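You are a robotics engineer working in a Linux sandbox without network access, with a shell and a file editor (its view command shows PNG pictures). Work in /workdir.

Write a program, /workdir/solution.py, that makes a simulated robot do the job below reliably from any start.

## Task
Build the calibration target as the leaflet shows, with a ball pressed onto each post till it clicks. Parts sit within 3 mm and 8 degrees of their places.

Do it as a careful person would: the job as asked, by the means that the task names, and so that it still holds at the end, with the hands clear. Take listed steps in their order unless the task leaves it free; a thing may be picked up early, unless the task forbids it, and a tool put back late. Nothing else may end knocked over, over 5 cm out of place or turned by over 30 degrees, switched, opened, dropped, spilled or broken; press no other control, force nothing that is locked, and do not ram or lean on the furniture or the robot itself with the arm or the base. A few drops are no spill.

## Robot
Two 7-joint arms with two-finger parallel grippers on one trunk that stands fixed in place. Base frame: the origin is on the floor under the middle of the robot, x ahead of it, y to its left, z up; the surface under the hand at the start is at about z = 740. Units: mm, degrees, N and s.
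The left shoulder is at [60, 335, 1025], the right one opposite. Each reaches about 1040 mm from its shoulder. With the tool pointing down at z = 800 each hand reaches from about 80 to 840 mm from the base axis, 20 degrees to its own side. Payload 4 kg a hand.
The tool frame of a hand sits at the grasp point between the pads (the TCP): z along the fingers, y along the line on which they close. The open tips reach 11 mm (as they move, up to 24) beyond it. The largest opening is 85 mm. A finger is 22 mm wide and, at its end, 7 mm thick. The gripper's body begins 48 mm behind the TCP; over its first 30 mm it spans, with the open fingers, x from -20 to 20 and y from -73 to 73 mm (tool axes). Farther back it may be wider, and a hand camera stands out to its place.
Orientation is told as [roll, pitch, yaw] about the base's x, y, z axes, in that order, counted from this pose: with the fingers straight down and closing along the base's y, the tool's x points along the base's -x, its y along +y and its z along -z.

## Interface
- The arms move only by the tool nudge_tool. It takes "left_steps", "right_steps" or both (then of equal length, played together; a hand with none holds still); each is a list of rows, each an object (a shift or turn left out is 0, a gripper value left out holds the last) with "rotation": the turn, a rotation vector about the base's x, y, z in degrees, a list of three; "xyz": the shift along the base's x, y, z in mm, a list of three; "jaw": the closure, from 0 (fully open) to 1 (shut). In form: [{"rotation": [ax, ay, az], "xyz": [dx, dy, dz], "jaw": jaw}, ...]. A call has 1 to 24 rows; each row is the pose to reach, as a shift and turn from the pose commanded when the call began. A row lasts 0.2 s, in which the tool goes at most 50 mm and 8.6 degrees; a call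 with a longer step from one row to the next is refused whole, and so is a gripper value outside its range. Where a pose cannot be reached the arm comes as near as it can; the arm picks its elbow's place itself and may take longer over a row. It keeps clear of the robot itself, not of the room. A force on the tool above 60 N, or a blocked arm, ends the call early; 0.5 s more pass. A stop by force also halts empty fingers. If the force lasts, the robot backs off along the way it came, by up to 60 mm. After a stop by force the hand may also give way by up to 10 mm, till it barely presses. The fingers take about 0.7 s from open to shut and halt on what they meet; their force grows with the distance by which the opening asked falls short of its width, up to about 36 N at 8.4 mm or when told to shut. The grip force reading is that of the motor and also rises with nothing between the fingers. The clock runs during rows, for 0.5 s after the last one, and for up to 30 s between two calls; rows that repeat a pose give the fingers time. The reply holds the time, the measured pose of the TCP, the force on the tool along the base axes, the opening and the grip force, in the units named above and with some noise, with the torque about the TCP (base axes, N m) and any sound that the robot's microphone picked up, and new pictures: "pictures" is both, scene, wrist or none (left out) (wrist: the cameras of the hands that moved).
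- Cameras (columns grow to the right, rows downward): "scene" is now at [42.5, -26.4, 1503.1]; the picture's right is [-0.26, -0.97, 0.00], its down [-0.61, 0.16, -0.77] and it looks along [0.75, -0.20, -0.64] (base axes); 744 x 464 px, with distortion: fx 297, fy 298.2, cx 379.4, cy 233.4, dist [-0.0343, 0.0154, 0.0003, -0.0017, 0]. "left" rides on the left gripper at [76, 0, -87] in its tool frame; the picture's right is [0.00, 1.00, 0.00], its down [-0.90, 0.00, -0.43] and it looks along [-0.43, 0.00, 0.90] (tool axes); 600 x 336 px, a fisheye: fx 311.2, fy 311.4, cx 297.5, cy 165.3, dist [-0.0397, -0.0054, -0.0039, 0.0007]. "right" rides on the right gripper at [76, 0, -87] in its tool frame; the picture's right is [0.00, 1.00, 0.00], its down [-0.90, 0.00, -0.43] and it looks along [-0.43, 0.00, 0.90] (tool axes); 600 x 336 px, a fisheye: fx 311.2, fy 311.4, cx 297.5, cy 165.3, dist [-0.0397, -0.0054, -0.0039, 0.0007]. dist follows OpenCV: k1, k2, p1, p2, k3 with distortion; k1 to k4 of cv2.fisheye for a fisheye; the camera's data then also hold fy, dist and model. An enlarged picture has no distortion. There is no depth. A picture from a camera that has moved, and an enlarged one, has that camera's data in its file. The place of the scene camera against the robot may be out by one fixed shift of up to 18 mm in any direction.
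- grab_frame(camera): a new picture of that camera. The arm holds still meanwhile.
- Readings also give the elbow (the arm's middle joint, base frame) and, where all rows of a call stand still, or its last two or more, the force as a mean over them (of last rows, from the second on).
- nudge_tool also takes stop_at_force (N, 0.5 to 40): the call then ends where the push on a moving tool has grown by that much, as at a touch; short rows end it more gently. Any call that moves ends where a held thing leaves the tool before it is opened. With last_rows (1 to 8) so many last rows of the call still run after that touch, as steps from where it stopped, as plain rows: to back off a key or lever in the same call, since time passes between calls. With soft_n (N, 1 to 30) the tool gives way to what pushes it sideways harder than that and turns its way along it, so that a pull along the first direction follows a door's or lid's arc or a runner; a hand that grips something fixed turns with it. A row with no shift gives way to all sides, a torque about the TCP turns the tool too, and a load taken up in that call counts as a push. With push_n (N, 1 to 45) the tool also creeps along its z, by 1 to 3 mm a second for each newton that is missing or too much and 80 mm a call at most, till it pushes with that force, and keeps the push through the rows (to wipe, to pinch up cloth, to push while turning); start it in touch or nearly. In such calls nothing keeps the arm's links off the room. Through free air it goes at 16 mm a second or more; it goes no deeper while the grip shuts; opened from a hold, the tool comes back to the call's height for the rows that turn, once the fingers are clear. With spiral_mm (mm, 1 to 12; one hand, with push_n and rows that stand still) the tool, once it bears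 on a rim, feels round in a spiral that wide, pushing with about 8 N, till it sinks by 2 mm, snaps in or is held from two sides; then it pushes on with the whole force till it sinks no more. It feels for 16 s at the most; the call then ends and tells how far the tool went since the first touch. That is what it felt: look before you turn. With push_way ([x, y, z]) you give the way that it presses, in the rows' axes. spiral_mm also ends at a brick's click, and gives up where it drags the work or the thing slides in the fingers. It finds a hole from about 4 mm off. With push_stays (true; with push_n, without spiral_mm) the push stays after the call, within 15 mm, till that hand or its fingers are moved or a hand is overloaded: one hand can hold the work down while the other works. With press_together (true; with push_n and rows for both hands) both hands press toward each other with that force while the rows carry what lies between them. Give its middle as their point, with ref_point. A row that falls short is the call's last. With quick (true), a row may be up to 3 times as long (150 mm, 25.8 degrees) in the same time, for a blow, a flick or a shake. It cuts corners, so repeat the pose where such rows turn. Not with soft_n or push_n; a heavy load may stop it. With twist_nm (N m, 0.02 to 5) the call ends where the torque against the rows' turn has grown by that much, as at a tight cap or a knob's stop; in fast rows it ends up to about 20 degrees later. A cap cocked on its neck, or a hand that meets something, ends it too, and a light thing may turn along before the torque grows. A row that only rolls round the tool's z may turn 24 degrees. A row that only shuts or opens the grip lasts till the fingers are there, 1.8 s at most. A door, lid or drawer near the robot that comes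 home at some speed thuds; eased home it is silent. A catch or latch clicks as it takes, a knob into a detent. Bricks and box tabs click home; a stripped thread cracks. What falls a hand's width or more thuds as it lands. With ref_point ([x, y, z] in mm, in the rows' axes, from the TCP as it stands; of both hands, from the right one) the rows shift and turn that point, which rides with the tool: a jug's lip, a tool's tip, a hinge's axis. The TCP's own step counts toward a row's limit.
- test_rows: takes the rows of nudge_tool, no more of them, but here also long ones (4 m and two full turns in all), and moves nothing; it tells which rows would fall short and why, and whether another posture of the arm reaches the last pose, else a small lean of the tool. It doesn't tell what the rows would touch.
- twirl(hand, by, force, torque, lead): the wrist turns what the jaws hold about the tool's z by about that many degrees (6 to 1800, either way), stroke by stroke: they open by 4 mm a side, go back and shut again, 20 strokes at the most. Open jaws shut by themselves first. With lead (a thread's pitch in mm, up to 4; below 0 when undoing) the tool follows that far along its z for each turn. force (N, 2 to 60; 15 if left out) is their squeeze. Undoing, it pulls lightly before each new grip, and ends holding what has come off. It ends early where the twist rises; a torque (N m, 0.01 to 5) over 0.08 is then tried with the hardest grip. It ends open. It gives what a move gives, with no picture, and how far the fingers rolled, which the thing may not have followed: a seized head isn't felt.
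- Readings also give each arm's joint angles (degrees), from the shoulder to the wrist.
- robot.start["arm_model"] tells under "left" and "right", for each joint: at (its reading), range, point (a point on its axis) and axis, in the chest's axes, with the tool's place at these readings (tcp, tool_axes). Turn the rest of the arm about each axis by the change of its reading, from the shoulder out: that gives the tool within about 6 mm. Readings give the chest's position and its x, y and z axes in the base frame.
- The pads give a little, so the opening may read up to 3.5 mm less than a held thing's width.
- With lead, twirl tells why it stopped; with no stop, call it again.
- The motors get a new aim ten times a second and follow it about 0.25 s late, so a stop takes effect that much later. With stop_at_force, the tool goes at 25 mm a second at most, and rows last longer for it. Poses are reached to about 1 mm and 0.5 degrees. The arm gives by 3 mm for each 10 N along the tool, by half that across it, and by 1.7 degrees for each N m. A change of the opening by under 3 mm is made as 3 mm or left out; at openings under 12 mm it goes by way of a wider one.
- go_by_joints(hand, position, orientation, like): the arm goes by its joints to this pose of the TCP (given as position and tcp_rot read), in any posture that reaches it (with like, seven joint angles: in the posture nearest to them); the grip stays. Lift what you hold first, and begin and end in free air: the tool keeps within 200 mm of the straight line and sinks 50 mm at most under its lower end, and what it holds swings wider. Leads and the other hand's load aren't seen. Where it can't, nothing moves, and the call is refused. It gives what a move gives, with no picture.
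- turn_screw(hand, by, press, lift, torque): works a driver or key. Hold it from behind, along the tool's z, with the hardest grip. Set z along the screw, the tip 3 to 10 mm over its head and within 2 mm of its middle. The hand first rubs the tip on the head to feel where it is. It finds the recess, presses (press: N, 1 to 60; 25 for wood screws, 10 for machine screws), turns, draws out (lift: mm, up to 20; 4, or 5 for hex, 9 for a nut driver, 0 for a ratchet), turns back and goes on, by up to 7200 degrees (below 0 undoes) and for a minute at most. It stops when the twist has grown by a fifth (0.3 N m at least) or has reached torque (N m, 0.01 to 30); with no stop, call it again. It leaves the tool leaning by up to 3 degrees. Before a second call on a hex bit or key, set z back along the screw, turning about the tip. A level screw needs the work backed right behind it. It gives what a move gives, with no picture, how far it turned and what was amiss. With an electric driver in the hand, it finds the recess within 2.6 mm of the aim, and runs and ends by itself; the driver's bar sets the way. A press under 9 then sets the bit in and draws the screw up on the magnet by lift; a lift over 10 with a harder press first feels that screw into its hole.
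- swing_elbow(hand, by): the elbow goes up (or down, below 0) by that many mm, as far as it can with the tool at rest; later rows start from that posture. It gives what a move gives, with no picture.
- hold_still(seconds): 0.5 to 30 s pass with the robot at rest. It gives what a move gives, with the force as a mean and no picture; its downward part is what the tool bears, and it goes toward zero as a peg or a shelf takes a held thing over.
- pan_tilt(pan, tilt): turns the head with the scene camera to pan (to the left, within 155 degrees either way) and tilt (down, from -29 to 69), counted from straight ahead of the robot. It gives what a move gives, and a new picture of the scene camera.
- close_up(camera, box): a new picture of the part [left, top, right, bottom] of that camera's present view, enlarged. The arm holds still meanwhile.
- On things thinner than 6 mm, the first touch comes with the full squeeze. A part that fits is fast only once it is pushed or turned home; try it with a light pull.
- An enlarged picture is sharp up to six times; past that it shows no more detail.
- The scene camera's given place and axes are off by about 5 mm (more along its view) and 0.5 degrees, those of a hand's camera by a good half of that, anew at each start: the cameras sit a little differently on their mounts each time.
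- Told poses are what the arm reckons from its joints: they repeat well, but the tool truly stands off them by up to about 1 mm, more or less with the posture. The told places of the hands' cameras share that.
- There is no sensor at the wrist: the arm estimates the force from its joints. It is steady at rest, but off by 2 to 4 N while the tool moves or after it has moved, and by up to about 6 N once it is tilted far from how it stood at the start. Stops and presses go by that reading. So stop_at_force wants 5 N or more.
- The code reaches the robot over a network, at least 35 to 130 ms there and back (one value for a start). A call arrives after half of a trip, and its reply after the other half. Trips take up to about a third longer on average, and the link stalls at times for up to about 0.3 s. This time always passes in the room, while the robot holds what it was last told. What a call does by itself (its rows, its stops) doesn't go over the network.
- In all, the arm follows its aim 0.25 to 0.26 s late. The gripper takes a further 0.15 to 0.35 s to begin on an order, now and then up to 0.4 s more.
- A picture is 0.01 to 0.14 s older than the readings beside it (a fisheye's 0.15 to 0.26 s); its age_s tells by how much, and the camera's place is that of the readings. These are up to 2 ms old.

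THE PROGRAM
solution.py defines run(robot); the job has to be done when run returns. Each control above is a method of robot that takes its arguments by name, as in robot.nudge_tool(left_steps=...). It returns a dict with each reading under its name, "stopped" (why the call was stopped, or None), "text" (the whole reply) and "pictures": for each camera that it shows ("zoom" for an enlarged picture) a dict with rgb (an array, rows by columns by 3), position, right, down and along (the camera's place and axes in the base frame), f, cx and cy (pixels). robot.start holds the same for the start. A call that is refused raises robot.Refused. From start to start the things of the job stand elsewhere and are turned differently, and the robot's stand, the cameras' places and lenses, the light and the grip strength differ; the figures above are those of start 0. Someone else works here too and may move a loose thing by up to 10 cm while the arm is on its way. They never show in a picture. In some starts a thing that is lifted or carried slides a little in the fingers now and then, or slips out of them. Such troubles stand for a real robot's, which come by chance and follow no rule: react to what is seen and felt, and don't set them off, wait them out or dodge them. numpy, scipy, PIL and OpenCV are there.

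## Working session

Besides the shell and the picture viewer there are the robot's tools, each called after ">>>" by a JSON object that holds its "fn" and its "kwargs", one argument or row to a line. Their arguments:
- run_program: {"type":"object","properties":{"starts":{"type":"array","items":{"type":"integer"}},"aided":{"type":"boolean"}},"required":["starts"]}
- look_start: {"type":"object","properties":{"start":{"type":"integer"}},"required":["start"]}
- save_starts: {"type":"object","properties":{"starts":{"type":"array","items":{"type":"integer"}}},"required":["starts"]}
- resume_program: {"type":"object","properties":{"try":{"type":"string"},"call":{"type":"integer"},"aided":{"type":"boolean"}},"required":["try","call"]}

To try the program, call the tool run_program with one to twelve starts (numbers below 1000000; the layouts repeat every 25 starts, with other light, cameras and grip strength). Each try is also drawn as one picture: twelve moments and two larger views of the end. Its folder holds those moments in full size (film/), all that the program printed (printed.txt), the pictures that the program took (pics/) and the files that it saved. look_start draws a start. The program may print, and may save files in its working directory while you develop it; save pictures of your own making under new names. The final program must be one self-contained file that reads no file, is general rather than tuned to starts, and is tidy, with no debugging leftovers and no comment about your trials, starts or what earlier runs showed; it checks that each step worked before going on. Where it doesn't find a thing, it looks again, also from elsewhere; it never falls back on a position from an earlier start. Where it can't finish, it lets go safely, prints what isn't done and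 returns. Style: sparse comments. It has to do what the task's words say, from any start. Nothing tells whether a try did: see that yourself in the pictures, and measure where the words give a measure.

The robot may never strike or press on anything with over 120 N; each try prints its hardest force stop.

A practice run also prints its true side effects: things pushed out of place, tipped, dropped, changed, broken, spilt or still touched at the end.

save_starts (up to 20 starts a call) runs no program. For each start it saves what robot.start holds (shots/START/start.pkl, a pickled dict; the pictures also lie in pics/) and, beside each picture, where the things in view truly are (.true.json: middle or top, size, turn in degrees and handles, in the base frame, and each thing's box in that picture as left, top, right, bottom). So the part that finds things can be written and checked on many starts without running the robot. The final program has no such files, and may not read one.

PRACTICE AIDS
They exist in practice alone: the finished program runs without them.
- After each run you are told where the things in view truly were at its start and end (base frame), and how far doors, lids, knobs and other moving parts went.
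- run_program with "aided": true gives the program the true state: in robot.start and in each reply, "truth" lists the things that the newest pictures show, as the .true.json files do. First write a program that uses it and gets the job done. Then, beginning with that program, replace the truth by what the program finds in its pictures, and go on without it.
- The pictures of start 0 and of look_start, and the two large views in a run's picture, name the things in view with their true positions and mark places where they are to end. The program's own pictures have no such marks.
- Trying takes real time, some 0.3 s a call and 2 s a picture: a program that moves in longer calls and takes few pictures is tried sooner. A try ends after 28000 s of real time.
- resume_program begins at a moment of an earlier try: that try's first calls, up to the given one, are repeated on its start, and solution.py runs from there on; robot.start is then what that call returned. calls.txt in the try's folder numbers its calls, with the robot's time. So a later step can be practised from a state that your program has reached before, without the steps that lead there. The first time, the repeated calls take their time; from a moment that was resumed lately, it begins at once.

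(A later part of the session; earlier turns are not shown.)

```bash
cd /workdir && cat src/50_plan.py
```

```text
# ---------------------------------------------------------------- planning

CEILING = TABLE + 130


class Thing:
    """A shape at a pose that may be off sideways by doubt (mm)."""

    def __init__(self, name, T, doubt=0.0):
        self.name, self.shape, self.T, self.doubt = name, SHAPES[name], T, doubt

    @property
    def middle(self):
        return place(self.T, self.shape.middle)

    @property
    def top(self):
        return place(self.T, self.shape.points)[:, 2].max()

    def box(self, margin):
        return place(self.T, corners(self.shape.points.min(0) - margin, self.shape.points.max(0) + margin))


class Relief:
    """A map of heights over the table."""
    CELL, CORNER, SIZE = 2.0, np.array([100.0, -850.0]), (550, 850)

    def __init__(self, things, ground=None):
        self.maps = {0: np.full(self.SIZE, TABLE, np.float32) if ground is None else ground.copy()}
        for thing in things:
            for solid in thing.shape.cover:
                self.add(solid, thing.T, thing.doubt)

    @classmethod
    def cells(cls, points):
        index = np.clip(np.round((points[..., :2] - cls.CORNER) / cls.CELL).astype(int), 0, np.array(cls.SIZE) - 1)
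        return index[..., 0], index[..., 1]

    def add(self, solid, T, doubt):
        points = place(T, solid.points)
        rows, columns = self.cells(np.array([points.min(0) - doubt - 2, points.max(0) + doubt + 2]))
        window = np.s_[rows[0]:rows[1] + 1, columns[0]:columns[1] + 1]
        xy = np.stack(np.mgrid[window], -1) * self.CELL + self.CORNER
        planes = solid.planes @ inv(T)
        under = planes[:, 2] < -1e-4
        z = -(xy @ planes[:, :2].T + planes[:, 3]) / np.where(under, planes[:, 2], np.maximum(planes[:, 2], 1e-6))
        top = z[..., ~under].min(-1)
        top = np.where(top >= z[..., under].max(-1), top, 0).astype(np.float32)
        self.maps[0][window] = np.maximum(self.maps[0][window], spread(top, doubt / self.CELL))

    def height(self, points, margin=0):
        if margin not in self.maps:
            self.maps[margin] = spread(self.maps[0], margin / self.CELL)
        return self.maps[margin][self.cells(points)]

    def rise(self, points, margin):
        """How far the points have to go up to clear all that lies within the margin beside them."""
        return (self.height(points, margin) - points[..., 2]).max(-1)

    def hand_rise(self, T, opening, margin):
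        pads, rest = hand_skin(opening)
        return np.maximum(self.rise(place(T, pads), margin) + 1.6, self.rise(place(T, rest), margin + 5) + 6)


@functools.cache
def grasps(name):
    """Tool poses in a part's frame that close on it squarely, and the points of it that the pads may bear on."""
    if name == "ball":
        touch, yaws = np.zeros((1, 3)), np.arange(0, 360, 7.5)
    elif name == "tile":
        touch, yaws = np.vstack([at_height(np.vstack([disc(7, 8), [0, 0]]), z) for z in (3, 9, 15)]), np.arange(0, 360, 90)
    else:
        touch, yaws = np.arange(FOOT_HEIGHT + 3, POSTS[name][0] - PIN_LENGTH - 3)[:, None] * Z, np.arange(0, 360, 15)
    poses = []
    for lean in np.arange(-180, 180, 7.5):
        R = turn(Y * lean) @ DOWN
        bite = 4.0 if name == "tile" else 7.0
        droop = max(-bite * R[2, 2], 0) + 11 * abs(R[2, 0])
        if name == "ball":
            heights = [0.0] if abs(lean) < 70 else []
        elif name == "tile":
            heights = [POCKET_DEPTH + 2.2 + droop, 2.5 + droop] if abs(lean) <= 60 else [TILE_HEIGHT / 2]
        else:
            heights = [max(FOOT_HEIGHT + 2.5 + droop, POSTS[name][0] - (30 if abs(lean) <= 60 else 42))] if abs(lean) < 120 else []
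        for height in heights:
            poses.append(pose(R=turn(yaws[:, None] * Z)) @ pose(Z * height - R[:, 2] * (tip_depth(width_of(name)) - bite), R))
    return np.concatenate(poses), touch


def hold(name, grasp):
    """How deep inside the pads' outline the part is touched, in mm."""
    q = place(inv(grasp), grasps(name)[1])
    return np.minimum(11 - np.abs(q[..., 0]), tip_depth(width_of(name)) - q[..., 2]).max(-1)


def lean_of(T):
    return angle(T[..., :3, 2], -Z)


def aloft(T, points):
    """Tool poses raised till these points of the tool's frame are all above the ceiling."""
    return shifted(T, np.maximum(CEILING - place(T, points)[..., 2].min(-1), 30)[..., None] * Z)


def strain(arm, T, lift=0.0):
    """A cost that grows near the arm's limits, at these poses and above them."""
    ease = np.minimum(arm.ease(T), arm.ease(shifted(T, np.multiply.outer(lift, Z))) + 5)
    cost = np.where(ease > 6, (np.maximum(28 - ease, 0) / 12) ** 2, np.inf)
    for failed in arm.unreached:
        cost += 8 * ((np.linalg.norm(T[..., :2, 3] - failed[:2, 3], axis=-1) < 70) & (twist(T, failed) < 30))
    return cost


def crowding(relief, T, opening):
    """A cost for the hand at these poses that grows as things come near it."""
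    return sum(np.where(relief.hand_rise(T, opening, margin) > 0.5, cost, 0) for margin, cost in ((2, np.inf), (4, 2.0), (8, 0.7), (14, 0.3)))


class Plan:
    """A part's way to a goal in one grip."""

    def __init__(self, cost, arm, grasp, goal):
        self.cost, self.arm, self.grasp, self.goal = cost, arm, grasp, goal


def free_grasps(part, relief, arms):
    """The grasps that can be had on a part where it lies, and what each costs each arm."""
    frame = part.T
    if part.name == "ball":
        frame = pose(part.T[:3, 3], turn(Z * np.degrees(np.arctan2(part.T[1, 2], part.T[0, 2]))))
    picks, opening = frame @ grasps(part.name)[0], width_of(part.name) + 2 * GAP
    picks = picks[(np.abs(picks[:, 2, 1]) < (0.5 if part.name == "tile" else 0.14)) & (lean_of(picks) < 68)]
    picks = picks[np.max([arm.ease(picks) for arm in arms], 0) > 3]
    picks = shifted(picks, np.maximum(relief.hand_rise(picks, opening, 2), 0)[:, None] * Z)
    picks = picks[hold(part.name, inv(part.T) @ picks) > 2.4]
    found = inv(part.T) @ picks
    cost = crowding(relief, picks, opening) + np.maximum(6.5 - hold(part.name, found), 0) * 0.6 + (lean_of(picks) / 35) ** 2
    cost += np.where(np.abs(found[:, 2, 1]) > 0.75, 4, 0)
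    if part.name in POSTS:
        cost += np.maximum(25 - angle(place(found, CAMERA_MOUNT[:3, 3][None])[:, 0] - part.shape.middle, Z), 0) / 12
    return [(arm, found, cost + strain(arm, picks, CEILING - TABLE)) for arm in arms]


def best_plan(name, options, goals, goal_costs, relief, most_lean):
    """The cheapest way to take a part to one of the goal poses in one of these grasps, if there is one."""
    best = None
    for arm, held, held_costs in options:
        held, held_costs = held[np.isfinite(held_costs)], held_costs[np.isfinite(held_costs)]
        upward = np.einsum("gk,hkj->hgj", goals[:, 2, :3], held[:, :3, :3])
        lean = np.degrees(np.arccos(np.clip(-upward[..., 2], -1, 1)))
        i, j = np.nonzero((lean <= most_lean) & (np.abs(upward[..., 1]) < 0.14))
        cost = held_costs[i] + np.broadcast_to(goal_costs, len(goals))[j] + (lean[i, j] / 25) ** 2
        order = np.argsort(cost)[:30000]
        puts = goals[j[order]] @ held[i[order]]
        cost = cost[order] + strain(arm, puts, np.maximum(CEILING - goals[j[order], 2, 3], 40))
        ranked = np.argsort(cost)[:min(np.isfinite(cost).sum(), 3000)]
        for first in range(0, len(ranked), 100):
            batch = ranked[first:first + 100]
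            if best and cost[batch[0]] > best.cost:
                break
            total = cost[batch] + crowding(relief, puts[batch], width_of(name) + 2 * GAP)
            if total.min() < (best.cost if best else np.inf):
                k = order[batch[total.argmin()]]
                best = Plan(total.min(), arm, held[i[k]], goals[j[k]])
    return best


def righting_strain(part, poses, arms):
    """What it would cost to take a tipped part at these poses, leaning toward its foot."""
    foot = unit(-poses[:, :3, 2] * [1, 1, 0])
    lean = np.minimum(tilt(poses) / 2, 52)[:, None]
    R = turn(np.cross(foot, Z) * lean) @ turn(np.degrees(np.arctan2(foot[:, 1], foot[:, 0]))[:, None] * Z) @ DOWN
    picks = pose(place(poses, part.shape.middle[None])[:, 0], R)
    return np.min([strain(arm, picks @ pose(R=turn(Z * flip)), CEILING - TABLE) for arm in arms for flip in (0, 180)], 0)


def resting_places(part, relief, arms):
    """Poses on free spots of the table from which a part is easier to take than now, and their costs."""
    spots = at_height(np.mgrid[380:621:30, -450:451:30].reshape(2, -1).T, TABLE)
    cost = np.linalg.norm(spots - part.middle, axis=1) / 400 + np.abs(spots[:, 0] - 450) / 150
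    cost += sum(np.where(relief.height(spots, margin) > TABLE, fine, 0) for margin, fine in ((50, np.inf), (70, 1), (90, 0.5)))
    chosen = []
    while len(chosen) < 6 and np.isfinite(cost.min()):
        chosen.append((spots[cost.argmin()], cost.min()))
        cost[np.linalg.norm(spots - chosen[-1][0], axis=1) < 110] = np.inf
    if not chosen:
        raise Trouble("there is no room on the table")
    lies = [(np.eye(3), 0.0)]
    if tilt(part.T) > 35:
        axis = unit(np.cross(part.T[:3, 2], Z))
        lies.append((part.T[:3, :3], 14.0))
        if part.name == "ball":
            lies += [(turn(axis * (tilt(part.T) - left)) @ part.T[:3, :3], fine) for left, fine in ((10, 2.0), (20, 5.0), (100, 9.0))
                     if left < tilt(part.T) - 20]
    goals, costs = [], []
    for (R, fine), (spot, spot_cost) in itertools.product(lies, chosen):
        poses = pose(R=turn(np.arange(0, 360, 15)[:, None] * Z) @ R)
        offset = place(poses, part.shape.middle[None])[:, 0] * [1, 1, 0] + Z * (part.shape.body @ R[2]).min()
        goals.append(shifted(poses, spot - offset))
        costs.append(fine + spot_cost + (2 * righting_strain(part, goals[-1], arms) if fine > 6 else np.zeros(len(poses))))
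    return np.concatenate(goals), np.concatenate(costs)


ATTITUDES = np.array([R @ turn(Z * (yaw - heading(R))) @ DOWN for R in leaning((15, 30), 45) for yaw in range(0, 360, 15)])


def viewpoints(arm, point, distance, sights, relief):
    """Tool poses that show a point at these angles (aside, and toward the fingers) from the tool's z: poses, lines of sight, costs."""
    rays = np.concatenate([ATTITUDES @ turn(Y * -pitch) @ turn(X * aside) @ Z for aside, pitch in sights])
    R = np.tile(ATTITUDES, (len(sights), 1, 1))
    R, rays = R[angle(rays, -Z) < 42], rays[angle(rays, -Z) < 42]
    T = pose(point - R @ CAMERA_MOUNT[:3, 3], R)
    points = np.vstack(hand_skin(FULL_OPENING))[::5]
    away = np.maximum((CEILING + 5 - place(T, points)[..., 2].min(-1)) / -rays[:, 2], distance)
    T = shifted(T, -rays * away[:, None])
    cost = strain(arm, T) + (lean_of(T) / 25) ** 2 + (away - distance) / 100 + np.linalg.norm(T[:, :3, 3] - arm.pose[:3, 3], axis=1) / 1500
    cost += np.where(relief.rise(point - rays[:, None] * np.arange(25, 260, 4)[:, None], 4) > 0, 3, 0)
    cost[relief.rise(place(T, points), 26) > -15] = np.inf
    best = np.argsort(cost)[:min(np.isfinite(cost).sum(), 300)]
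    return T[best], rays[best], cost[best]


def two_viewpoints(arm, point, relief):
    """A cost, and two tool poses that show a point from well apart."""
    T, rays, cost = viewpoints(arm, point, 200, [(-28, 14), (28, 14), (0, 8), (0, 38)], relief)
    if not len(T):
        return np.inf, []
    apart = angle(rays[:, None], rays)
    total = cost[:, None] + cost + (np.maximum(55 - apart, 0) / 10) ** 2 + twist(T[:, None], T) / 60
    return total.min(), T[list(np.unravel_index(total.argmin(), total.shape))]


def route(arm, goal, relief, level, step):
    """Tool poses to the goal: up till hand and load are above the level, across, and down."""
    start = arm.pose
    points = np.vstack(hand_skin(round(arm.opening)) + ((place(arm.grip, arm.part.shape.points),) if arm.part else ()))
    for back in (0, 70, 140, 220):
        for lift in (0, 25, 50, 75, 105, 150):
            ends = [shifted(T, Z * max(level + lift - place(T, points)[:, 2].min(), 0)) for T in (start, goal)]
            inner = [arm.drawn_in(T, back) for T in ends]
            ends = [arm.drawn_in(T, 0) for T in ends]
            poses = arm.path(start, [ends[0], inner[0], inner[1], ends[1], goal], step)
            swept = place(np.concatenate([between(a, b, step=15, step_turn=4) for a, b in zip([start, *poses], poses)]), points)
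            fresh = np.minimum(*(np.linalg.norm(swept - place(T, points), axis=-1).mean(-1) for T in (start, goal)))
            sideways = np.minimum(*(np.linalg.norm((swept - place(T, points))[..., :2], axis=-1).max(-1) for T in (start, goal)))
            low = np.where(sideways > 12, level - 12 - swept[..., 2].min(-1), 0).max()
            blocked = max(np.where(sideways > 12, relief.rise(swept, 6) + 5, 0).max(), np.where(sideways > 60, relief.rise(swept, 26) + 10, 0).max())
            if max(low, blocked) <= 0 and arm.ease(poses, roll=False).min() > -2:
                return poses
    raise Trouble(f"no free way for the {arm.name} hand")
```

```bash
cd /workdir && cat src/60_survey.py
```

```text
# ---------------------------------------------------------------- finding things

def mosaic(pictures, T):
    """One view from enlarged pictures of one camera."""
    f = pictures[0]["f"]
    centres = np.array([[p["cx"], p["cy"]] for p in pictures]) * [[f / p["f"]] for p in pictures]
    sizes = np.array([p["rgb"].shape[1::-1] for p in pictures]) * [[f / p["f"]] for p in pictures]
    centre = centres.max(0)
    size = (centre - centres + sizes).max(0).astype(int)
    rgb = np.zeros((size[1], size[0], 3), np.uint8)
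    for p, own in zip(pictures, centres):
        warp = np.c_[np.eye(2) * f / p["f"], centre - own + (f / p["f"] - 1) / 2]
        cv2.warpAffine(p["rgb"], warp, size, rgb, cv2.INTER_LINEAR, cv2.BORDER_TRANSPARENT)
    return View({"rgb": rgb, "f": f, "cx": centre[0], "cy": centre[1]}, T)


def overhead(view, level, cell=3.0, size=(460, 300)):
    """The picture as it would look from far above, if all lay at that level."""
    far = 1e5
    T = pose([650, 0, level + far], np.array([-Y, -X, -Z]).T)
    top = View({"rgb": np.zeros((size[1], size[0], 3)), "f": far / cell, "cx": size[0] / 2, "cy": size[1] / 2}, T)
    grid = np.stack(np.meshgrid(*map(np.arange, size)), -1)
    top.rgb = view.sample(view.project(top.on_level(grid, level)), cv2.GaussianBlur(view.rgb, (0, 0), 1.0))
    return top


def sweep(view, outline, level, yaws, count):
    """The likeliest places of a level outline anywhere on the table."""
    top = overhead(view, level)
    shape = Shape("outline", [], [Solid(corners([-1, -1, -1], [1, 1, 1]))], outline)
    found = [vote for yaw in yaws for vote in votes(top, shape, pose([650, 0, level], turn(Z * yaw)), 560, 4)]
    best = []
    for _, T in sorted(found, key=lambda vote: -vote[0]):
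        if len(best) < count and all(np.linalg.norm(T[:3, 3] - other[:3, 3]) > 60 for other in best):
            best.append(T)
    return best


def fixture(view, name, starts, radius, reaches=(7, 4, 2, 1)):
    """The share of edge found for the best fit of a thing that stands level, and that thing."""
    shape = SHAPES[name]
    starts = [moved for T in starts for moved in level_slides(view, shape, T, radius, 2)]
    T, share, _ = best_fit([view], shape, starts, [20, 20, 0.01, 0.002, 0.002, 5], reaches=reaches)
    return share, Thing(name, T)


def plate_places(view):
    outline = [drawn(rectangle(*PLATE_SIZE), 0, 8, PLAIN), drawn(rectangle(46, 46), 0, 6, PLAIN)]
    outline += [drawn(disc(10, 8) + post[3], 0, 9, PLAIN) for post in POSTS.values()]
    return sweep(view, joined(outline), TABLE + PLATE_HEIGHT, np.arange(0, 180, 4), 4)


def board_places(view):
    outline = drawn(rectangle(BOARD_SIZE, BOARD_SIZE), 0, 10, PLAIN)
    return [shifted(T, -Z * BOARD_HEIGHT) for T in sweep(view, outline, TABLE + BOARD_HEIGHT, np.arange(0, 90, 3), 4)]


def find_leaflet(view):
    outline = drawn(np.array([[220.0, 60], [-220, 60], [-210, 0], [210, 0]]), 0, 8, PLAIN)
    outline = tuple(column[outline[0][:, 1] < 59] for column in outline)
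    _, rough = fixture(view, "leaflet", sweep(view, outline, TABLE, np.arange(-135, -44, 2), 6), 30)
    return fixture(view, "leaflet", [rough.T @ pose(Y * y) for y in (-20, -15, -10, -5, 0, 5)], 1, (2, 1, 1))


def register(view, things):
    """The pose of the camera that best puts these things where the picture shows them."""
    edges = [(thing.T, *thing.shape.edges(place(inv(thing.T), view.eye))) for thing in things]
    lines = joined([(place(T, points), along @ T[:3, :3].T, out @ T[:3, :3].T, kind) for T, points, along, out, kind in edges])
    group = Shape("group", [], [Solid(lines[0])], lines)
    starts = [slides(view, group, pose(view.T[:3, 2] * depth), 45, 1)[0] for depth in range(-24, 25, 12)]
    T, share, _ = best_fit([view], group, starts, [20, 20, 20, 1, 1, 1], reaches=(6, 4, 2, 1))
    return inv(T) @ view.T, share


def balance(view, relief):
    """Gains that give the bare table in this view its usual colour."""
    points = at_height(np.mgrid[330:800:12, -550:550:12].reshape(2, -1).T, TABLE)
    pixels = view.project(points)
    pixels = pixels[view.inside(pixels) & (relief.height(points, 26) <= TABLE) & ~view.hidden(points)]
    return WOOD / np.median(view.sample(pixels[None])[0], 0) if len(pixels) > 20 else np.ones(3)


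def foreign(view, known):
    """Where the view shows large things other than the table and those that are known."""
    tint = np.log(cv2.GaussianBlur(view.rgb, (0, 0), 1.5) + 8) - np.log(WOOD + 8)
    plain = (np.abs(tint[..., 0] - tint[..., 2]) < 0.16) & (np.abs(tint[..., 0] - tint[..., 1]) < 0.09)
    size = 32 * view.scale(view.aim)
    return spread(1 - spread((plain | (spread(known, 4) > 0)).astype(np.uint8), size), size + 2)


def hull_of(view, mask):
    """A map of how high the things in the mask, or beyond the view, may stand."""
    xy = np.stack(np.mgrid[:Relief.SIZE[0]:5, :Relief.SIZE[1]:5], -1) * Relief.CELL + Relief.CORNER + 4
    standing, ground = xy[..., 0] > 300, np.full(xy.shape[:2], TABLE, np.float32)
    for z in np.arange(TABLE, TABLE + 270, 15):
        pixels = view.project(np.dstack([xy, np.full(xy.shape[:2], z)]))
        standing &= (view.sample(pixels, mask) > 0) | ~view.inside(pixels)
        ground[standing] = z + 15
    return ground.repeat(5, 0).repeat(5, 1)


def set_down(view, name, T, supports):
    """The pose moved along the line of sight till the part rests on the table or on a support."""
    shape, options = SHAPES[name], []
    drop = T[2, 3] - place(T, shape.body)[:, 2].min()
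    for level in (TABLE + PLATE_HEIGHT, TABLE + BOARD_HEIGHT, TABLE):
        options.append(lowered(view, shape, T, level + drop))
        body = place(options[-1], shape.body)
        if supports.height(body[body[:, 2] < level + 1.5].mean(0)) >= level - 1:
            break
    return options[-1]


def outline_match(view, share, shape, T, radius):
    """Slides a shape's silhouette over an image of how well the colour suits. Gives the score and the shifted pose."""
    middle = place(T, shape.middle)
    shrink = min(1.0, 1.2 / view.scale(middle))
    key = shape.name, round(shrink, 1)
    if key not in view.memory:
        view.memory[key] = np.pad(cv2.resize(share, None, fx=key[1], fy=key[1], interpolation=cv2.INTER_AREA) - 0.3, 200)
    scale = view.scale(middle) * key[1]
    pixels = [(view.project(place(T, solid.points)) + 0.5) * key[1] + 199.5 for solid in shape.solids[:2]]
    low, high = np.floor(np.vstack(pixels).min(0)).astype(int), np.ceil(np.vstack(pixels).max(0)).astype(int) + 1
    span = int(radius * scale) + 1
    if low.min() < span or np.any(high + span > view.memory[key].shape[::-1]):
        return 0.0, T
    mask = np.zeros((high - low)[::-1], np.uint8)
    for p in pixels:
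        cv2.fillConvexPoly(mask, cv2.convexHull(np.round((p - low) * 8).astype(np.int32)), 1, shift=3)
    window = view.memory[key][low[1] - span:high[1] + span, low[0] - span:high[0] + span]
    _, score, _, best = cv2.minMaxLoc(cv2.matchTemplate(window, mask.astype(np.float32), cv2.TM_CCORR))
    return score / scale ** 2, shifted(T, view.T[:3, :2] @ (np.array(best) - span) / scale)


def meeting(views, points):
    """The point nearest to the lines of sight through these points."""
    across = [np.eye(3) - np.outer(ray, ray) for ray in (unit(p - view.eye) for view, p in zip(views, points))]
    return np.linalg.solve(sum(across) + 1e-3 * np.eye(3), sum(A @ p for A, p in zip(across, points)) + 1e-3 * np.mean(points, 0))


def fit_post(views, shares, name, middle, supports, radius):
    """The pose of the post that lies near middle, and its share of edge found."""
    shape, (_, foot, symmetry, _) = SHAPES[name], POSTS[name]
    flat_down = turn(Z * -np.degrees(np.arctan2(*(foot[0] + foot[1])[::-1])))
    rough = []
    for R in leaning((90, 72, 108) + ((50, 25) if len(views) > 1 else ()), 12) @ flat_down:
        T = pose(middle - R @ shape.middle, R)
        scores, poses = zip(*(outline_match(view, share, shape, T, radius) for view, share in zip(views, shares)))
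        T = pose(meeting(views, [place(moved, shape.middle) for moved in poses]) - R @ shape.middle, R)
        rough.append((sum(scores), set_down(views[0], name, T, supports) if len(views) == 1 else T))
    best = rough[:1]
    for score, T in sorted(rough, key=lambda found: -found[0]):
        if len(best) < 4 and all(angle(T[:3, 2], other[:3, 2]) > 40 for _, other in best):
            best.append((score, T))
    top = max(score for score, _ in best)
    found = []
    for score, T in best:
        if score >= top - 0.25 * abs(top):
            upright = tilt(T) < 1
            slack = [4, 4, 4 if len(views) > 1 else 0.2] + ([0.3, 0.3, 15] if upright else [8, 8, 8])
            for _ in range(1 if upright else 2):
                T, share, _ = best_fit(views, shape, turned(T, np.arange(0, symmetry, 20 if upright else 30)), slack)
            found.append((share + 0.5 * score / max(top, 1) + 0.03 * upright, T, share))
    return max(found, key=lambda item: item[0])[1:]


def find_post(view, name, free, supports):
    """Things that may be this post, the likeliest first."""
    share = colour_share(name, view.rgb) * free
    count, labels, stats, centres = cv2.connectedComponentsWithStats(spread((share > 0.5).astype(np.uint8), 2))
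    found = []
    for k in sorted(range(1, count), key=lambda k: -stats[k, 4])[:4]:
        middle = view.on_level(centres[k], TABLE + 25)
        if 120 < stats[k, 4] / view.scale(middle) ** 2 < 3500:
            view.memory = {}
            own = np.where(free, share * (labels == k), 0.3).astype(np.float32)
            T, edge = fit_post([view], [own], name, middle, supports, 25)
            found.append((edge, Thing(name, T, 5.0 if tilt(T) < 5 else 7.0)))
    return sorted(found, key=lambda item: -item[0])


def bright_spots(view, free, radius, count):
    """Pixels in the middle of whitish patches of about that radius (mm)."""
    white = np.log(view.rgb.min(-1) + 8)
    size = radius * view.scale(view.aim)
    return peaks((cv2.GaussianBlur(white, (0, 0), 0.45 * size) - cv2.GaussianBlur(white, (0, 0), 1.3 * size)) * free, 0.8 * size, count)


def pallor(view, centre):
    """How white a ball at this place looks, from 0 to 1."""
    across = swing(Z, view.eye - centre)[:, :2]
    rgb = view.sample(view.project(centre + np.vstack([disc(r, 12) for r in (3, 7, 10.5)]) @ across.T)[None])[0] + 8
    return np.mean((rgb.min(1) > 0.72 * rgb.max(1)) & (rgb.min(1) > 0.55 * rgb.max()) & (rgb.max() > 1.05 * WOOD[0]))


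def find_balls(view, free, supports):
    shape, found = SHAPES["ball"], []
    for pixel in bright_spots(view, free, BALL_RADIUS, 24):
        T = set_down(view, "ball", pose(view.on_level(pixel, TABLE + BALL_FLAT)), supports)
        T, share, _ = best_fit([view], shape, level_slides(view, shape, T, 8, 2), [5, 5, 0.1, 0.01, 0.01, 0.01], reaches=(3, 1.5))
        found.append((share * pallor(view, T[:3, 3]), Thing("ball", set_down(view, "ball", T, supports), 3.0)))
    return distinct(found, 20)


def hole_contrast(views, centre, ways):
    """How clearly a dark hole shows in a ball with its flat facing these ways."""
    frames = np.array([swing(Z, way) for way in ways])
    marks = at_height(np.vstack([disc(1.8, 8), disc(5.0, 12)]), BALL_FLAT)
    total = 0
    for view in views:
        grey = view.sample(view.project(place(pose(centre, frames), marks)), np.log(view.rgb.mean(-1) + 8))
        facing = np.sum(ways * unit(view.eye - centre - BALL_FLAT * ways), -1)
        contrast = np.percentile(grey[:, 8:], 20, axis=1) - grey[:, :8].mean(1)
        total = total + np.where(facing > 0.12, np.minimum(contrast, 0.5) - 0.08, 0)
    return total


def fit_ball(views, middle):
    """The pose of the ball that lies near middle, and its share of edge found."""
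    shape = SHAPES["ball"]
    options = [[T[:3, 3] for T in slides(view, shape, pose(middle), 16, 3)] for view in views]
    starts = [pose(meeting(views, points)) for points in itertools.product(*options)]
    T, share, _ = best_fit(views, shape, starts, [4, 4, 4, 0.01, 0.01, 0.01], reaches=(3, 1.5, 0.7))
    ways = np.array([-R[:, 2] for R in leaning(range(48, 181, 4), 4)])
    contrast = hole_contrast(views, T[:3, 3], ways)
    note("hole", contrast.max().round(2), angle(ways[contrast.argmax()], -Z).round(), T[:3, 3])
    if contrast.max() > 0.1:
        T = pose(T[:3, 3], swing(-Z, ways[contrast.argmax()]))
    return T, share


def distinct(found, distance):
    best = []
    for score, thing in sorted(found, key=lambda item: -item[0]):
        if all(np.linalg.norm(thing.middle - other.middle) > distance for _, other in best):
            best.append((score, thing))
    return best


def chequers(views, poses):
    """How clearly the tile's pattern shows at these poses."""
    cells = SQUARE * (np.mgrid[0:4, 0:4].reshape(2, -1).T[1:] - 1.5)
    black = (np.abs(cells[:, None] - BLACK_SQUARES).sum(-1) < 1).any(1)
    total = 0
    for view in views:
        grey = view.sample(view.project(place(poses, at_height(cells, TILE_HEIGHT))), np.log(view.rgb.mean(-1) + 8))
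        total += grey[:, ~black].mean(1) - grey[:, black].mean(1) - grey[:, ~black].std(1) - grey[:, black].std(1)
    return total / len(views)


def tile_poses(views, tops):
    """The poses that best explain the pattern with the middle of its face near one of these points."""
    turns = np.array([swing(Z, R[:, 2]) @ turn(Z * yaw) for R in leaning((20,), 45) for yaw in range(0, 360, 10)])
    found = []
    for top in tops:
        poses = pose(top - TILE_HEIGHT * turns[:, :, 2], turns)
        score = chequers(views, poses)
        found += [(score[k], poses[k]) for k in np.argsort(-score)[:2]]
    return [T for _, T in sorted(found, key=lambda item: -item[0])]


def pattern_spots(view, free, count):
    """Pixels amid small black squares on white."""
    grey = np.log(view.rgb.max(-1) + 8)
    size = SQUARE * view.scale(view.aim)
    dark = np.clip(-spread(-spread(grey, 0.9 * size), 0.9 * size) - grey - 0.5, 0, 0.6) * free
    return peaks(cv2.GaussianBlur(dark, (0, 0), 1.2 * size), 2 * size, count)


def find_tile(view, free, supports):
    shape, found = SHAPES["tile"], []
    offsets = at_height(np.mgrid[-9:10:3, -9:10:3].reshape(2, -1).T, 0)
    for pixel in pattern_spots(view, free, 3):
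        poses = [set_down(view, "tile", T, supports) for T in tile_poses([view], view.on_level(pixel, TABLE + 24) + offsets)[:3]]
        T, share, _ = best_fit([view], shape, poses, [4, 4, 1, 10, 10, 8], reaches=(3, 2, 1))
        found.append((share, Thing("tile", T, 3.0)))
    return distinct(found, 30)



FINDERS = {"tile": find_tile, "ball": find_balls}


def presence(view, thing):
    """How well the view's colours suit a part at its pose, from 0 to 1."""
    if thing.name == "ball":
        return pallor(view, thing.middle)
    if thing.name == "tile":
        return float(chequers([view], shifted(thing.T, at_height(np.mgrid[-3:4, -3:4].reshape(2, -1).T, 0))).max())
    axis = place(thing.T, np.arange(SOCKET_DEPTH + 2, POSTS[thing.name][0] - PIN_LENGTH)[:, None] * Z)
    return 1.5 * np.mean(colour_share(thing.name, view.sample(view.project(axis)[None])) > 0.3)


def rested(shape, T):
    """A measured pose, made to stand exactly on its support where it nearly does."""
    if tilt(T) < 3:
        T = pose(T[:3, 3], swing(T[:3, 2], Z) @ T[:3, :3])
    body = place(T, shape.body)
    levels = TABLE + np.array([0, BOARD_HEIGHT, PLATE_HEIGHT]) - body[:, 2].min()
    sunk = levels[np.abs(levels).argmin()]
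    return shifted(T, Z * sunk) if abs(sunk) < 2.5 and tilt(T) < 3 else T


def sits_at(part, goal):
    off = inv(goal) @ part.T
    return np.linalg.norm(place(off, part.shape.middle) - part.shape.middle) < 2.5 and tilt(off) < 4 and \
        (part.name in ("ball", "blue") or abs(heading(off)) < 7)


def gripped(part, T):
    """A part's pose in the tool's frame after the pads have centred and squared it."""
    R = T[:3, :3]
    if part.name == "tile":
        k = np.abs(R[1, :2]).argmax()
        R = swing(R[:, k] * np.sign(R[1, k]), Y) @ R
    elif part.name in POSTS:
        R = swing(R[:, 2], R[:, 2] * [1, 0, 1]) @ R
    middle = place(T, part.shape.middle) * [1, 0, 1]
    return pose(middle - R @ part.shape.middle, R)
```

```bash
cd /workdir && cat src/70_bench.py
```

```text
# ---------------------------------------------------------------- keeping track of the bench

SEATS = ("tile", "blue", "green", "yellow", "red", "red ball", "yellow ball", "green ball", "blue ball")


def part_for(seat):
    return seat.split()[-1]


def seat_poses(seat):
    """The poses on the plate at which a part sits in that seat."""
    if seat == "tile":
        return pose(-Z * POCKET_DEPTH)[None]
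    length, _, symmetry, socket = POSTS[seat.split()[0]]
    height, step = (length - PIN_LENGTH + BALL_FLAT, 15) if part_for(seat) == "ball" else (0, symmetry)
    return pose([*socket, height - SOCKET_DEPTH], turn(np.arange(0, 360, step)[:, None] * Z))


def level_fit(view, thing, radius, twist=4.0):
    """Refits a thing at its height and tilt. Gives its pose, the share of edge found and the number of edge points."""
    starts = [thing.T] + level_slides(view, thing.shape, thing.T, radius, 2)
    return best_fit([view], thing.shape, starts, [4, 4, 0.3, 0.01, 0.01, 0.01 if thing.name == "ball" else twist], reaches=(3, 1.5, 0.8, 0.5))


class Bench:
    """What is known of the things on the table, and the looks and moves that keep it up to date."""

    def __init__(self, robot):
        self.link = Link(robot)
        self.arms = [Arm(self.link, name) for name in HANDS]
        self.plate = self.leaflet = self.ground = None
        self.boards, self.loose, self.seated, self.misses = [], [], {}, []
        self.scene_fix = np.eye(4)

    def supports(self):
        return [self.plate] * bool(self.plate) + self.boards

    def mounted(self):
        return [Thing(part_for(seat), self.plate.T @ T) for seat, T in self.seated.items()]

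    def things(self):
        return self.supports() + [self.leaflet] * bool(self.leaflet) + self.mounted() + self.loose

    def relief(self, *without):
        return Relief([thing for thing in self.things() if thing not in without], self.ground)

    def wanted(self, name):
        """How many of these parts have to lie loose."""
        held = sum(arm.part.name == name for arm in self.arms if arm.part)
        return sum(part_for(seat) == name and seat not in self.seated for seat in SEATS) - held

    def go(self, arm, goal, level=CEILING):
        """Moves one hand through free air, with the other one out of its way."""
        for other in self.arms:
            if other is not arm and goal is not arm.rest:
                self.park(other)
        for attempt in range(3):
            awry = arm.twisted and not arm.part and attempt < 2
            if arm.is_at(goal) and not awry:
                return
            if awry or attempt == 2:
                self.regain(arm)
            way = route(arm, goal, self.relief(), level, 20.0 if arm.part else 40.0)
            if arm.follow(way):
                raise Trouble(f"the {arm.name} hand was stopped on its way")
            arm.settle()
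            note("go", arm.name, attempt, len(way), arm.is_at(goal), (arm.posture(arm.pose)[1] - arm.reading("elbow")[2]).round())
            arm.raise_elbow()
        if not arm.is_at(goal):
            arm.unreached.append(goal)
            raise Trouble(f"the {arm.name} hand cannot get there")

    def regain(self, arm):
        """Takes an arm out of an awkward posture."""
        for _ in range(4):
            arm.follow(route(arm, arm.rest, self.relief(), CEILING + 100, 30.0))
            if arm.pose[2, 3] > CEILING + 90:
                note("jump", arm.name, arm.pose[:3, 3], arm.reading("joint angles"))
                return arm.jump(arm.rest)
            self.link("swing_elbow", hand=arm.name, by=-40.0)

    def park(self, arm):
        self.go(arm, arm.rest)

    def scene(self, pan=0.0, down=51.0):
        """The head's view, with the hands out of it."""
        for arm in self.arms:
            self.park(arm)
        if np.abs(np.subtract(self.link.readings["head pan, tilt"], [pan, down])).max() > 0.5:
            self.link("pan_tilt", pan=pan, tilt=down)
        lens, tiles = self.link.robot.start["pictures"]["scene"], []
        for side in itertools.product((-1, 1), repeat=2):
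            middle = [lens["cx"], lens["cy"]] + lens["f"] * np.multiply(side, [0.375, 0.22])
            half = lens["f"] * np.array([0.385, 0.24])
            box = np.clip(np.r_[middle - half, middle + half], 0, lens["rgb"].shape[1::-1] * 2)
            tiles.append(self.link("close_up", camera="scene", box=box.tolist())["pictures"]["zoom"])
        view = mosaic(tiles, told_pose(tiles[0]) @ self.scene_fix)
        view.rgb *= balance(view, self.relief())
        return view

    def screened(self, view, subject):
        """The view, knowing which things may hide the subject."""
        things = [thing for thing in self.things() if thing not in self.loose or subject not in self.supports()]
        things = [thing for thing in things if np.linalg.norm(thing.middle - subject.middle) > 3 and thing not in self.boards]
        view.screens += [(solid, thing.T) for thing in things for solid in thing.shape.cover]
        view.screens += [(solid, arm.pose @ arm.grip) for arm in self.arms if arm.part and arm.part is not subject for solid in arm.part.shape.cover]
        return view

    def look(self, arm, thing, margin):
        return self.screened(arm.look(thing.box(margin)), thing)

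    def overview(self, point, radius, arms=None):
        """Goes to see a piece of the table from above. Gives the arm and its view."""
        relief = self.relief()
        options = [(arm, *viewpoints(arm, point, 1.9 * radius, [(0, 22)], relief)) for arm in arms or self.arms]
        arm, T, _, _ = min(options, key=lambda option: option[3].min(initial=np.inf))
        if not len(T):
            raise Trouble("no hand can look there")
        self.go(arm, T[0])
        return arm, arm.look(point + at_height(disc(radius, 8), 0))

    def prepare(self, view):
        """Calibrates the cameras and measures the things that lie under the parts."""
        self.leaflet = find_leaflet(view)[1]
        self.leaflet.doubt = 30.0
        for arm in self.arms:
            self.calibrate(arm)
        self.find_plate(view)
        self.find_boards(view)
        T, share = register(view, self.supports())
        note("register", round(share, 2), T[:3, 3] - view.eye)
        self.scene_fix = inv(view.T) @ T
        view.T = T
        share, self.leaflet = find_leaflet(view)
        note("leaflet", round(share, 2), show(self.leaflet.T))

    def calibrate(self, arm):
        arm.set_opening(FULL_OPENING)
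        results = []
        for x, y, yaw in ((380, 220, 90), (380, 360, 110), (420, 120, 60), (340, 420, 20)):
            self.go(arm, pose([x, y * arm.side, CEILING + 60], turn(Z * yaw * arm.side) @ DOWN))
            results.append(arm.calibrate())
            note("calibrate", arm.name, round(results[-1][0], 2), results[-1][1][:3, 3])
            if results[-1][0] > 0.7:
                break
        arm.mount = max(results, key=lambda result: result[0])[1]
        gains = balance(arm.look(place(arm.pose, corners([-50, -70, 150], [70, 70, 150]))), self.relief())
        arm.gains = gains / gains.mean()
        note("gains", arm.gains)

    def find_plate(self, scene):
        for rough in plate_places(scene):
            _, view = self.overview(rough[:3, 3], 150)
            share, plate = fixture(view, "plate", turned(rough, (-3, 3, 177, 183)), 45)
            note("plate", round(share, 2), show(plate.T))
            if share > 0.4:
                self.plate = plate
                return
        raise Trouble("the plate is not to be seen")

    def find_boards(self, scene):
        self.boards = []
        for rough in board_places(scene):
            names = [name for name in BOARDS if name not in [board.name for board in self.boards]]
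            if names and np.linalg.norm(rough[:2, 3] - self.plate.T[:2, 3]) > 130:
                _, view = self.overview(rough[:3, 3], 175)
                fits = [fixture(view, name, turned(rough, range(0, 360, 90)), 45) for name in names]
                share, board = max(fits, key=lambda found: found[0])
                note("board", [round(f[0], 2) for f in fits], board.name, show(board.T))
                self.boards += [board] * int(share > 0.4)

    def survey(self):
        """Brings all up to date from the head's view."""
        view = self.scene()
        if self.ground is None:
            self.prepare(view)
        self.loose = []
        if not self.stays(view, self.plate):
            self.find_plate(view)
        if not all([self.stays(view, board) for board in self.boards]):
            self.find_boards(view)
        if not self.stays(view, self.leaflet):
            self.leaflet = find_leaflet(view)[1]
        for seat, thing in zip(list(self.seated), self.mounted()):
            note("seated", seat, round(presence(view, thing), 2))
            if presence(view, thing) < 0.25:
                del self.seated[seat]
        self.ground = hull_of(view, self.spot(view))

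    def stays(self, scene, thing):
        scene.screens = []
        T, share, _ = fit([self.screened(scene, thing)], thing.shape, thing.T, [3, 3, 0.01, 0.002, 0.002, 1], reaches=(3, 2, 1))
        scene.screens = []
        note("stays", thing.name, round(share, 2), (T[:3, 3] - thing.T[:3, 3]).round(1))
        return share > 0.35 and np.abs(place(T, thing.shape.points) - place(thing.T, thing.shape.points)).max() < 6

    def spot(self, view):
        """Adds the loose parts that the view shows. Gives the mask of foreign things."""
        def cover(things, mask):
            for thing in things:
                view.silhouette(thing.shape.cover, thing.T, mask)
            return mask

        taken = cover([self.leaflet] + self.mounted() + self.loose, np.zeros(view.rgb.shape[:2], np.uint8))
        strange = foreign(view, cover(self.supports(), taken.copy()))
        level = view.on_level(np.stack(np.meshgrid(*map(np.arange, taken.shape[::-1])), -1), TABLE + 25)
        taken |= strange | (np.abs(level[..., 0] - 640) > 400) | (np.abs(level[..., 1]) > 800)
        for solid, T in view.screens:
            view.silhouette([solid], T, taken)
        supports = Relief(self.supports())
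        for name in ("tile", *POSTS, "ball"):
            missing = self.wanted(name) - sum(thing.name == name for thing in self.loose)
            if missing > 0:
                free = 1 - spread(taken, 1)
                found = find_post(view, name, free, supports) if name in POSTS else FINDERS[name](view, free, supports)
                found = [(score - 0.12 * self.missed(thing), score, thing) for score, thing in found
                         if free[cover([thing], np.zeros_like(free)) > 0].sum() > 0.4 * cover([thing], np.zeros_like(free)).sum()]
                found.sort(key=lambda item: -item[0])
                note("spot", name, [(round(score, 2), thing.middle.round().tolist(), round(tilt(thing.T))) for _, score, thing in found[:missing + 1]])
                new = [thing for _, score, thing in found if score > {"tile": 0.4, "ball": 0.3}.get(name, 0.2)][:missing]
                self.loose += new
                cover(new, taken)
        return strange

    def missed(self, thing):
        return sum(name == thing.name and np.linalg.norm(middle - thing.middle) < 20 for name, middle in self.misses)

    def search(self, name):
        """The loose parts of that name. If none is known, it looks from elsewhere."""
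        heads = [(35.0, 45.0), (-35.0, 45.0)]
        spots = [np.array([x, y, TABLE]) for y in (0, 280, -280, 560, -560) for x in (740, 450)]
        while not any(thing.name == name for thing in self.loose):
            if heads:
                self.spot(self.scene(*heads.pop(0)))
            elif spots:
                _, view = self.overview(spots.pop(0), 190)
                view.rgb *= balance(view, self.relief())
                self.spot(view)
            else:
                raise Trouble(f"no {name} part is to be found")
        return [thing for thing in self.loose if thing.name == name]

    def inspect(self, part):
        """Measures a loose part from two sides."""
        relief = self.relief()
        arm, _, stations = min(((arm, *two_viewpoints(arm, part.middle, relief)) for arm in self.arms), key=lambda option: option[1])
        if not len(stations):
            raise Trouble(f"no hand can look at the {part.name} part")
        views, radius = [], np.linalg.norm(part.shape.points - part.shape.middle, axis=1).max() + 16
        for T in sorted(stations, key=lambda T: np.linalg.norm(T[:3, 3] - arm.pose[:3, 3])):
            self.go(arm, T)
            across = swing(Z, place(T, arm.mount[:3, 3]) - part.middle)[:, :2]
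            views.append(self.screened(arm.look(part.middle + disc(radius, 8) @ across.T), part))
        if part.name == "ball":
            T, share = fit_ball(views, part.middle)
        elif part.name == "tile":
            starts = [part.T] + [T for view in views for T in level_slides(view, part.shape, part.T, 8, 1)]
            T, share, _ = best_fit(views, part.shape, starts, [4, 4, 4, 8, 8, 8])
        else:
            T, share = fit_post(views, [colour_share(part.name, view.rgb) for view in views], part.name, part.middle, None, 22)
        note("inspect", part.name, arm.name, round(share, 2), show(T), "was", show(part.T))
        if share < 0.3:
            raise Trouble(f"the {part.name} part is not where it seemed")
        part.T, part.doubt = rested(part.shape, T), 0.0
```

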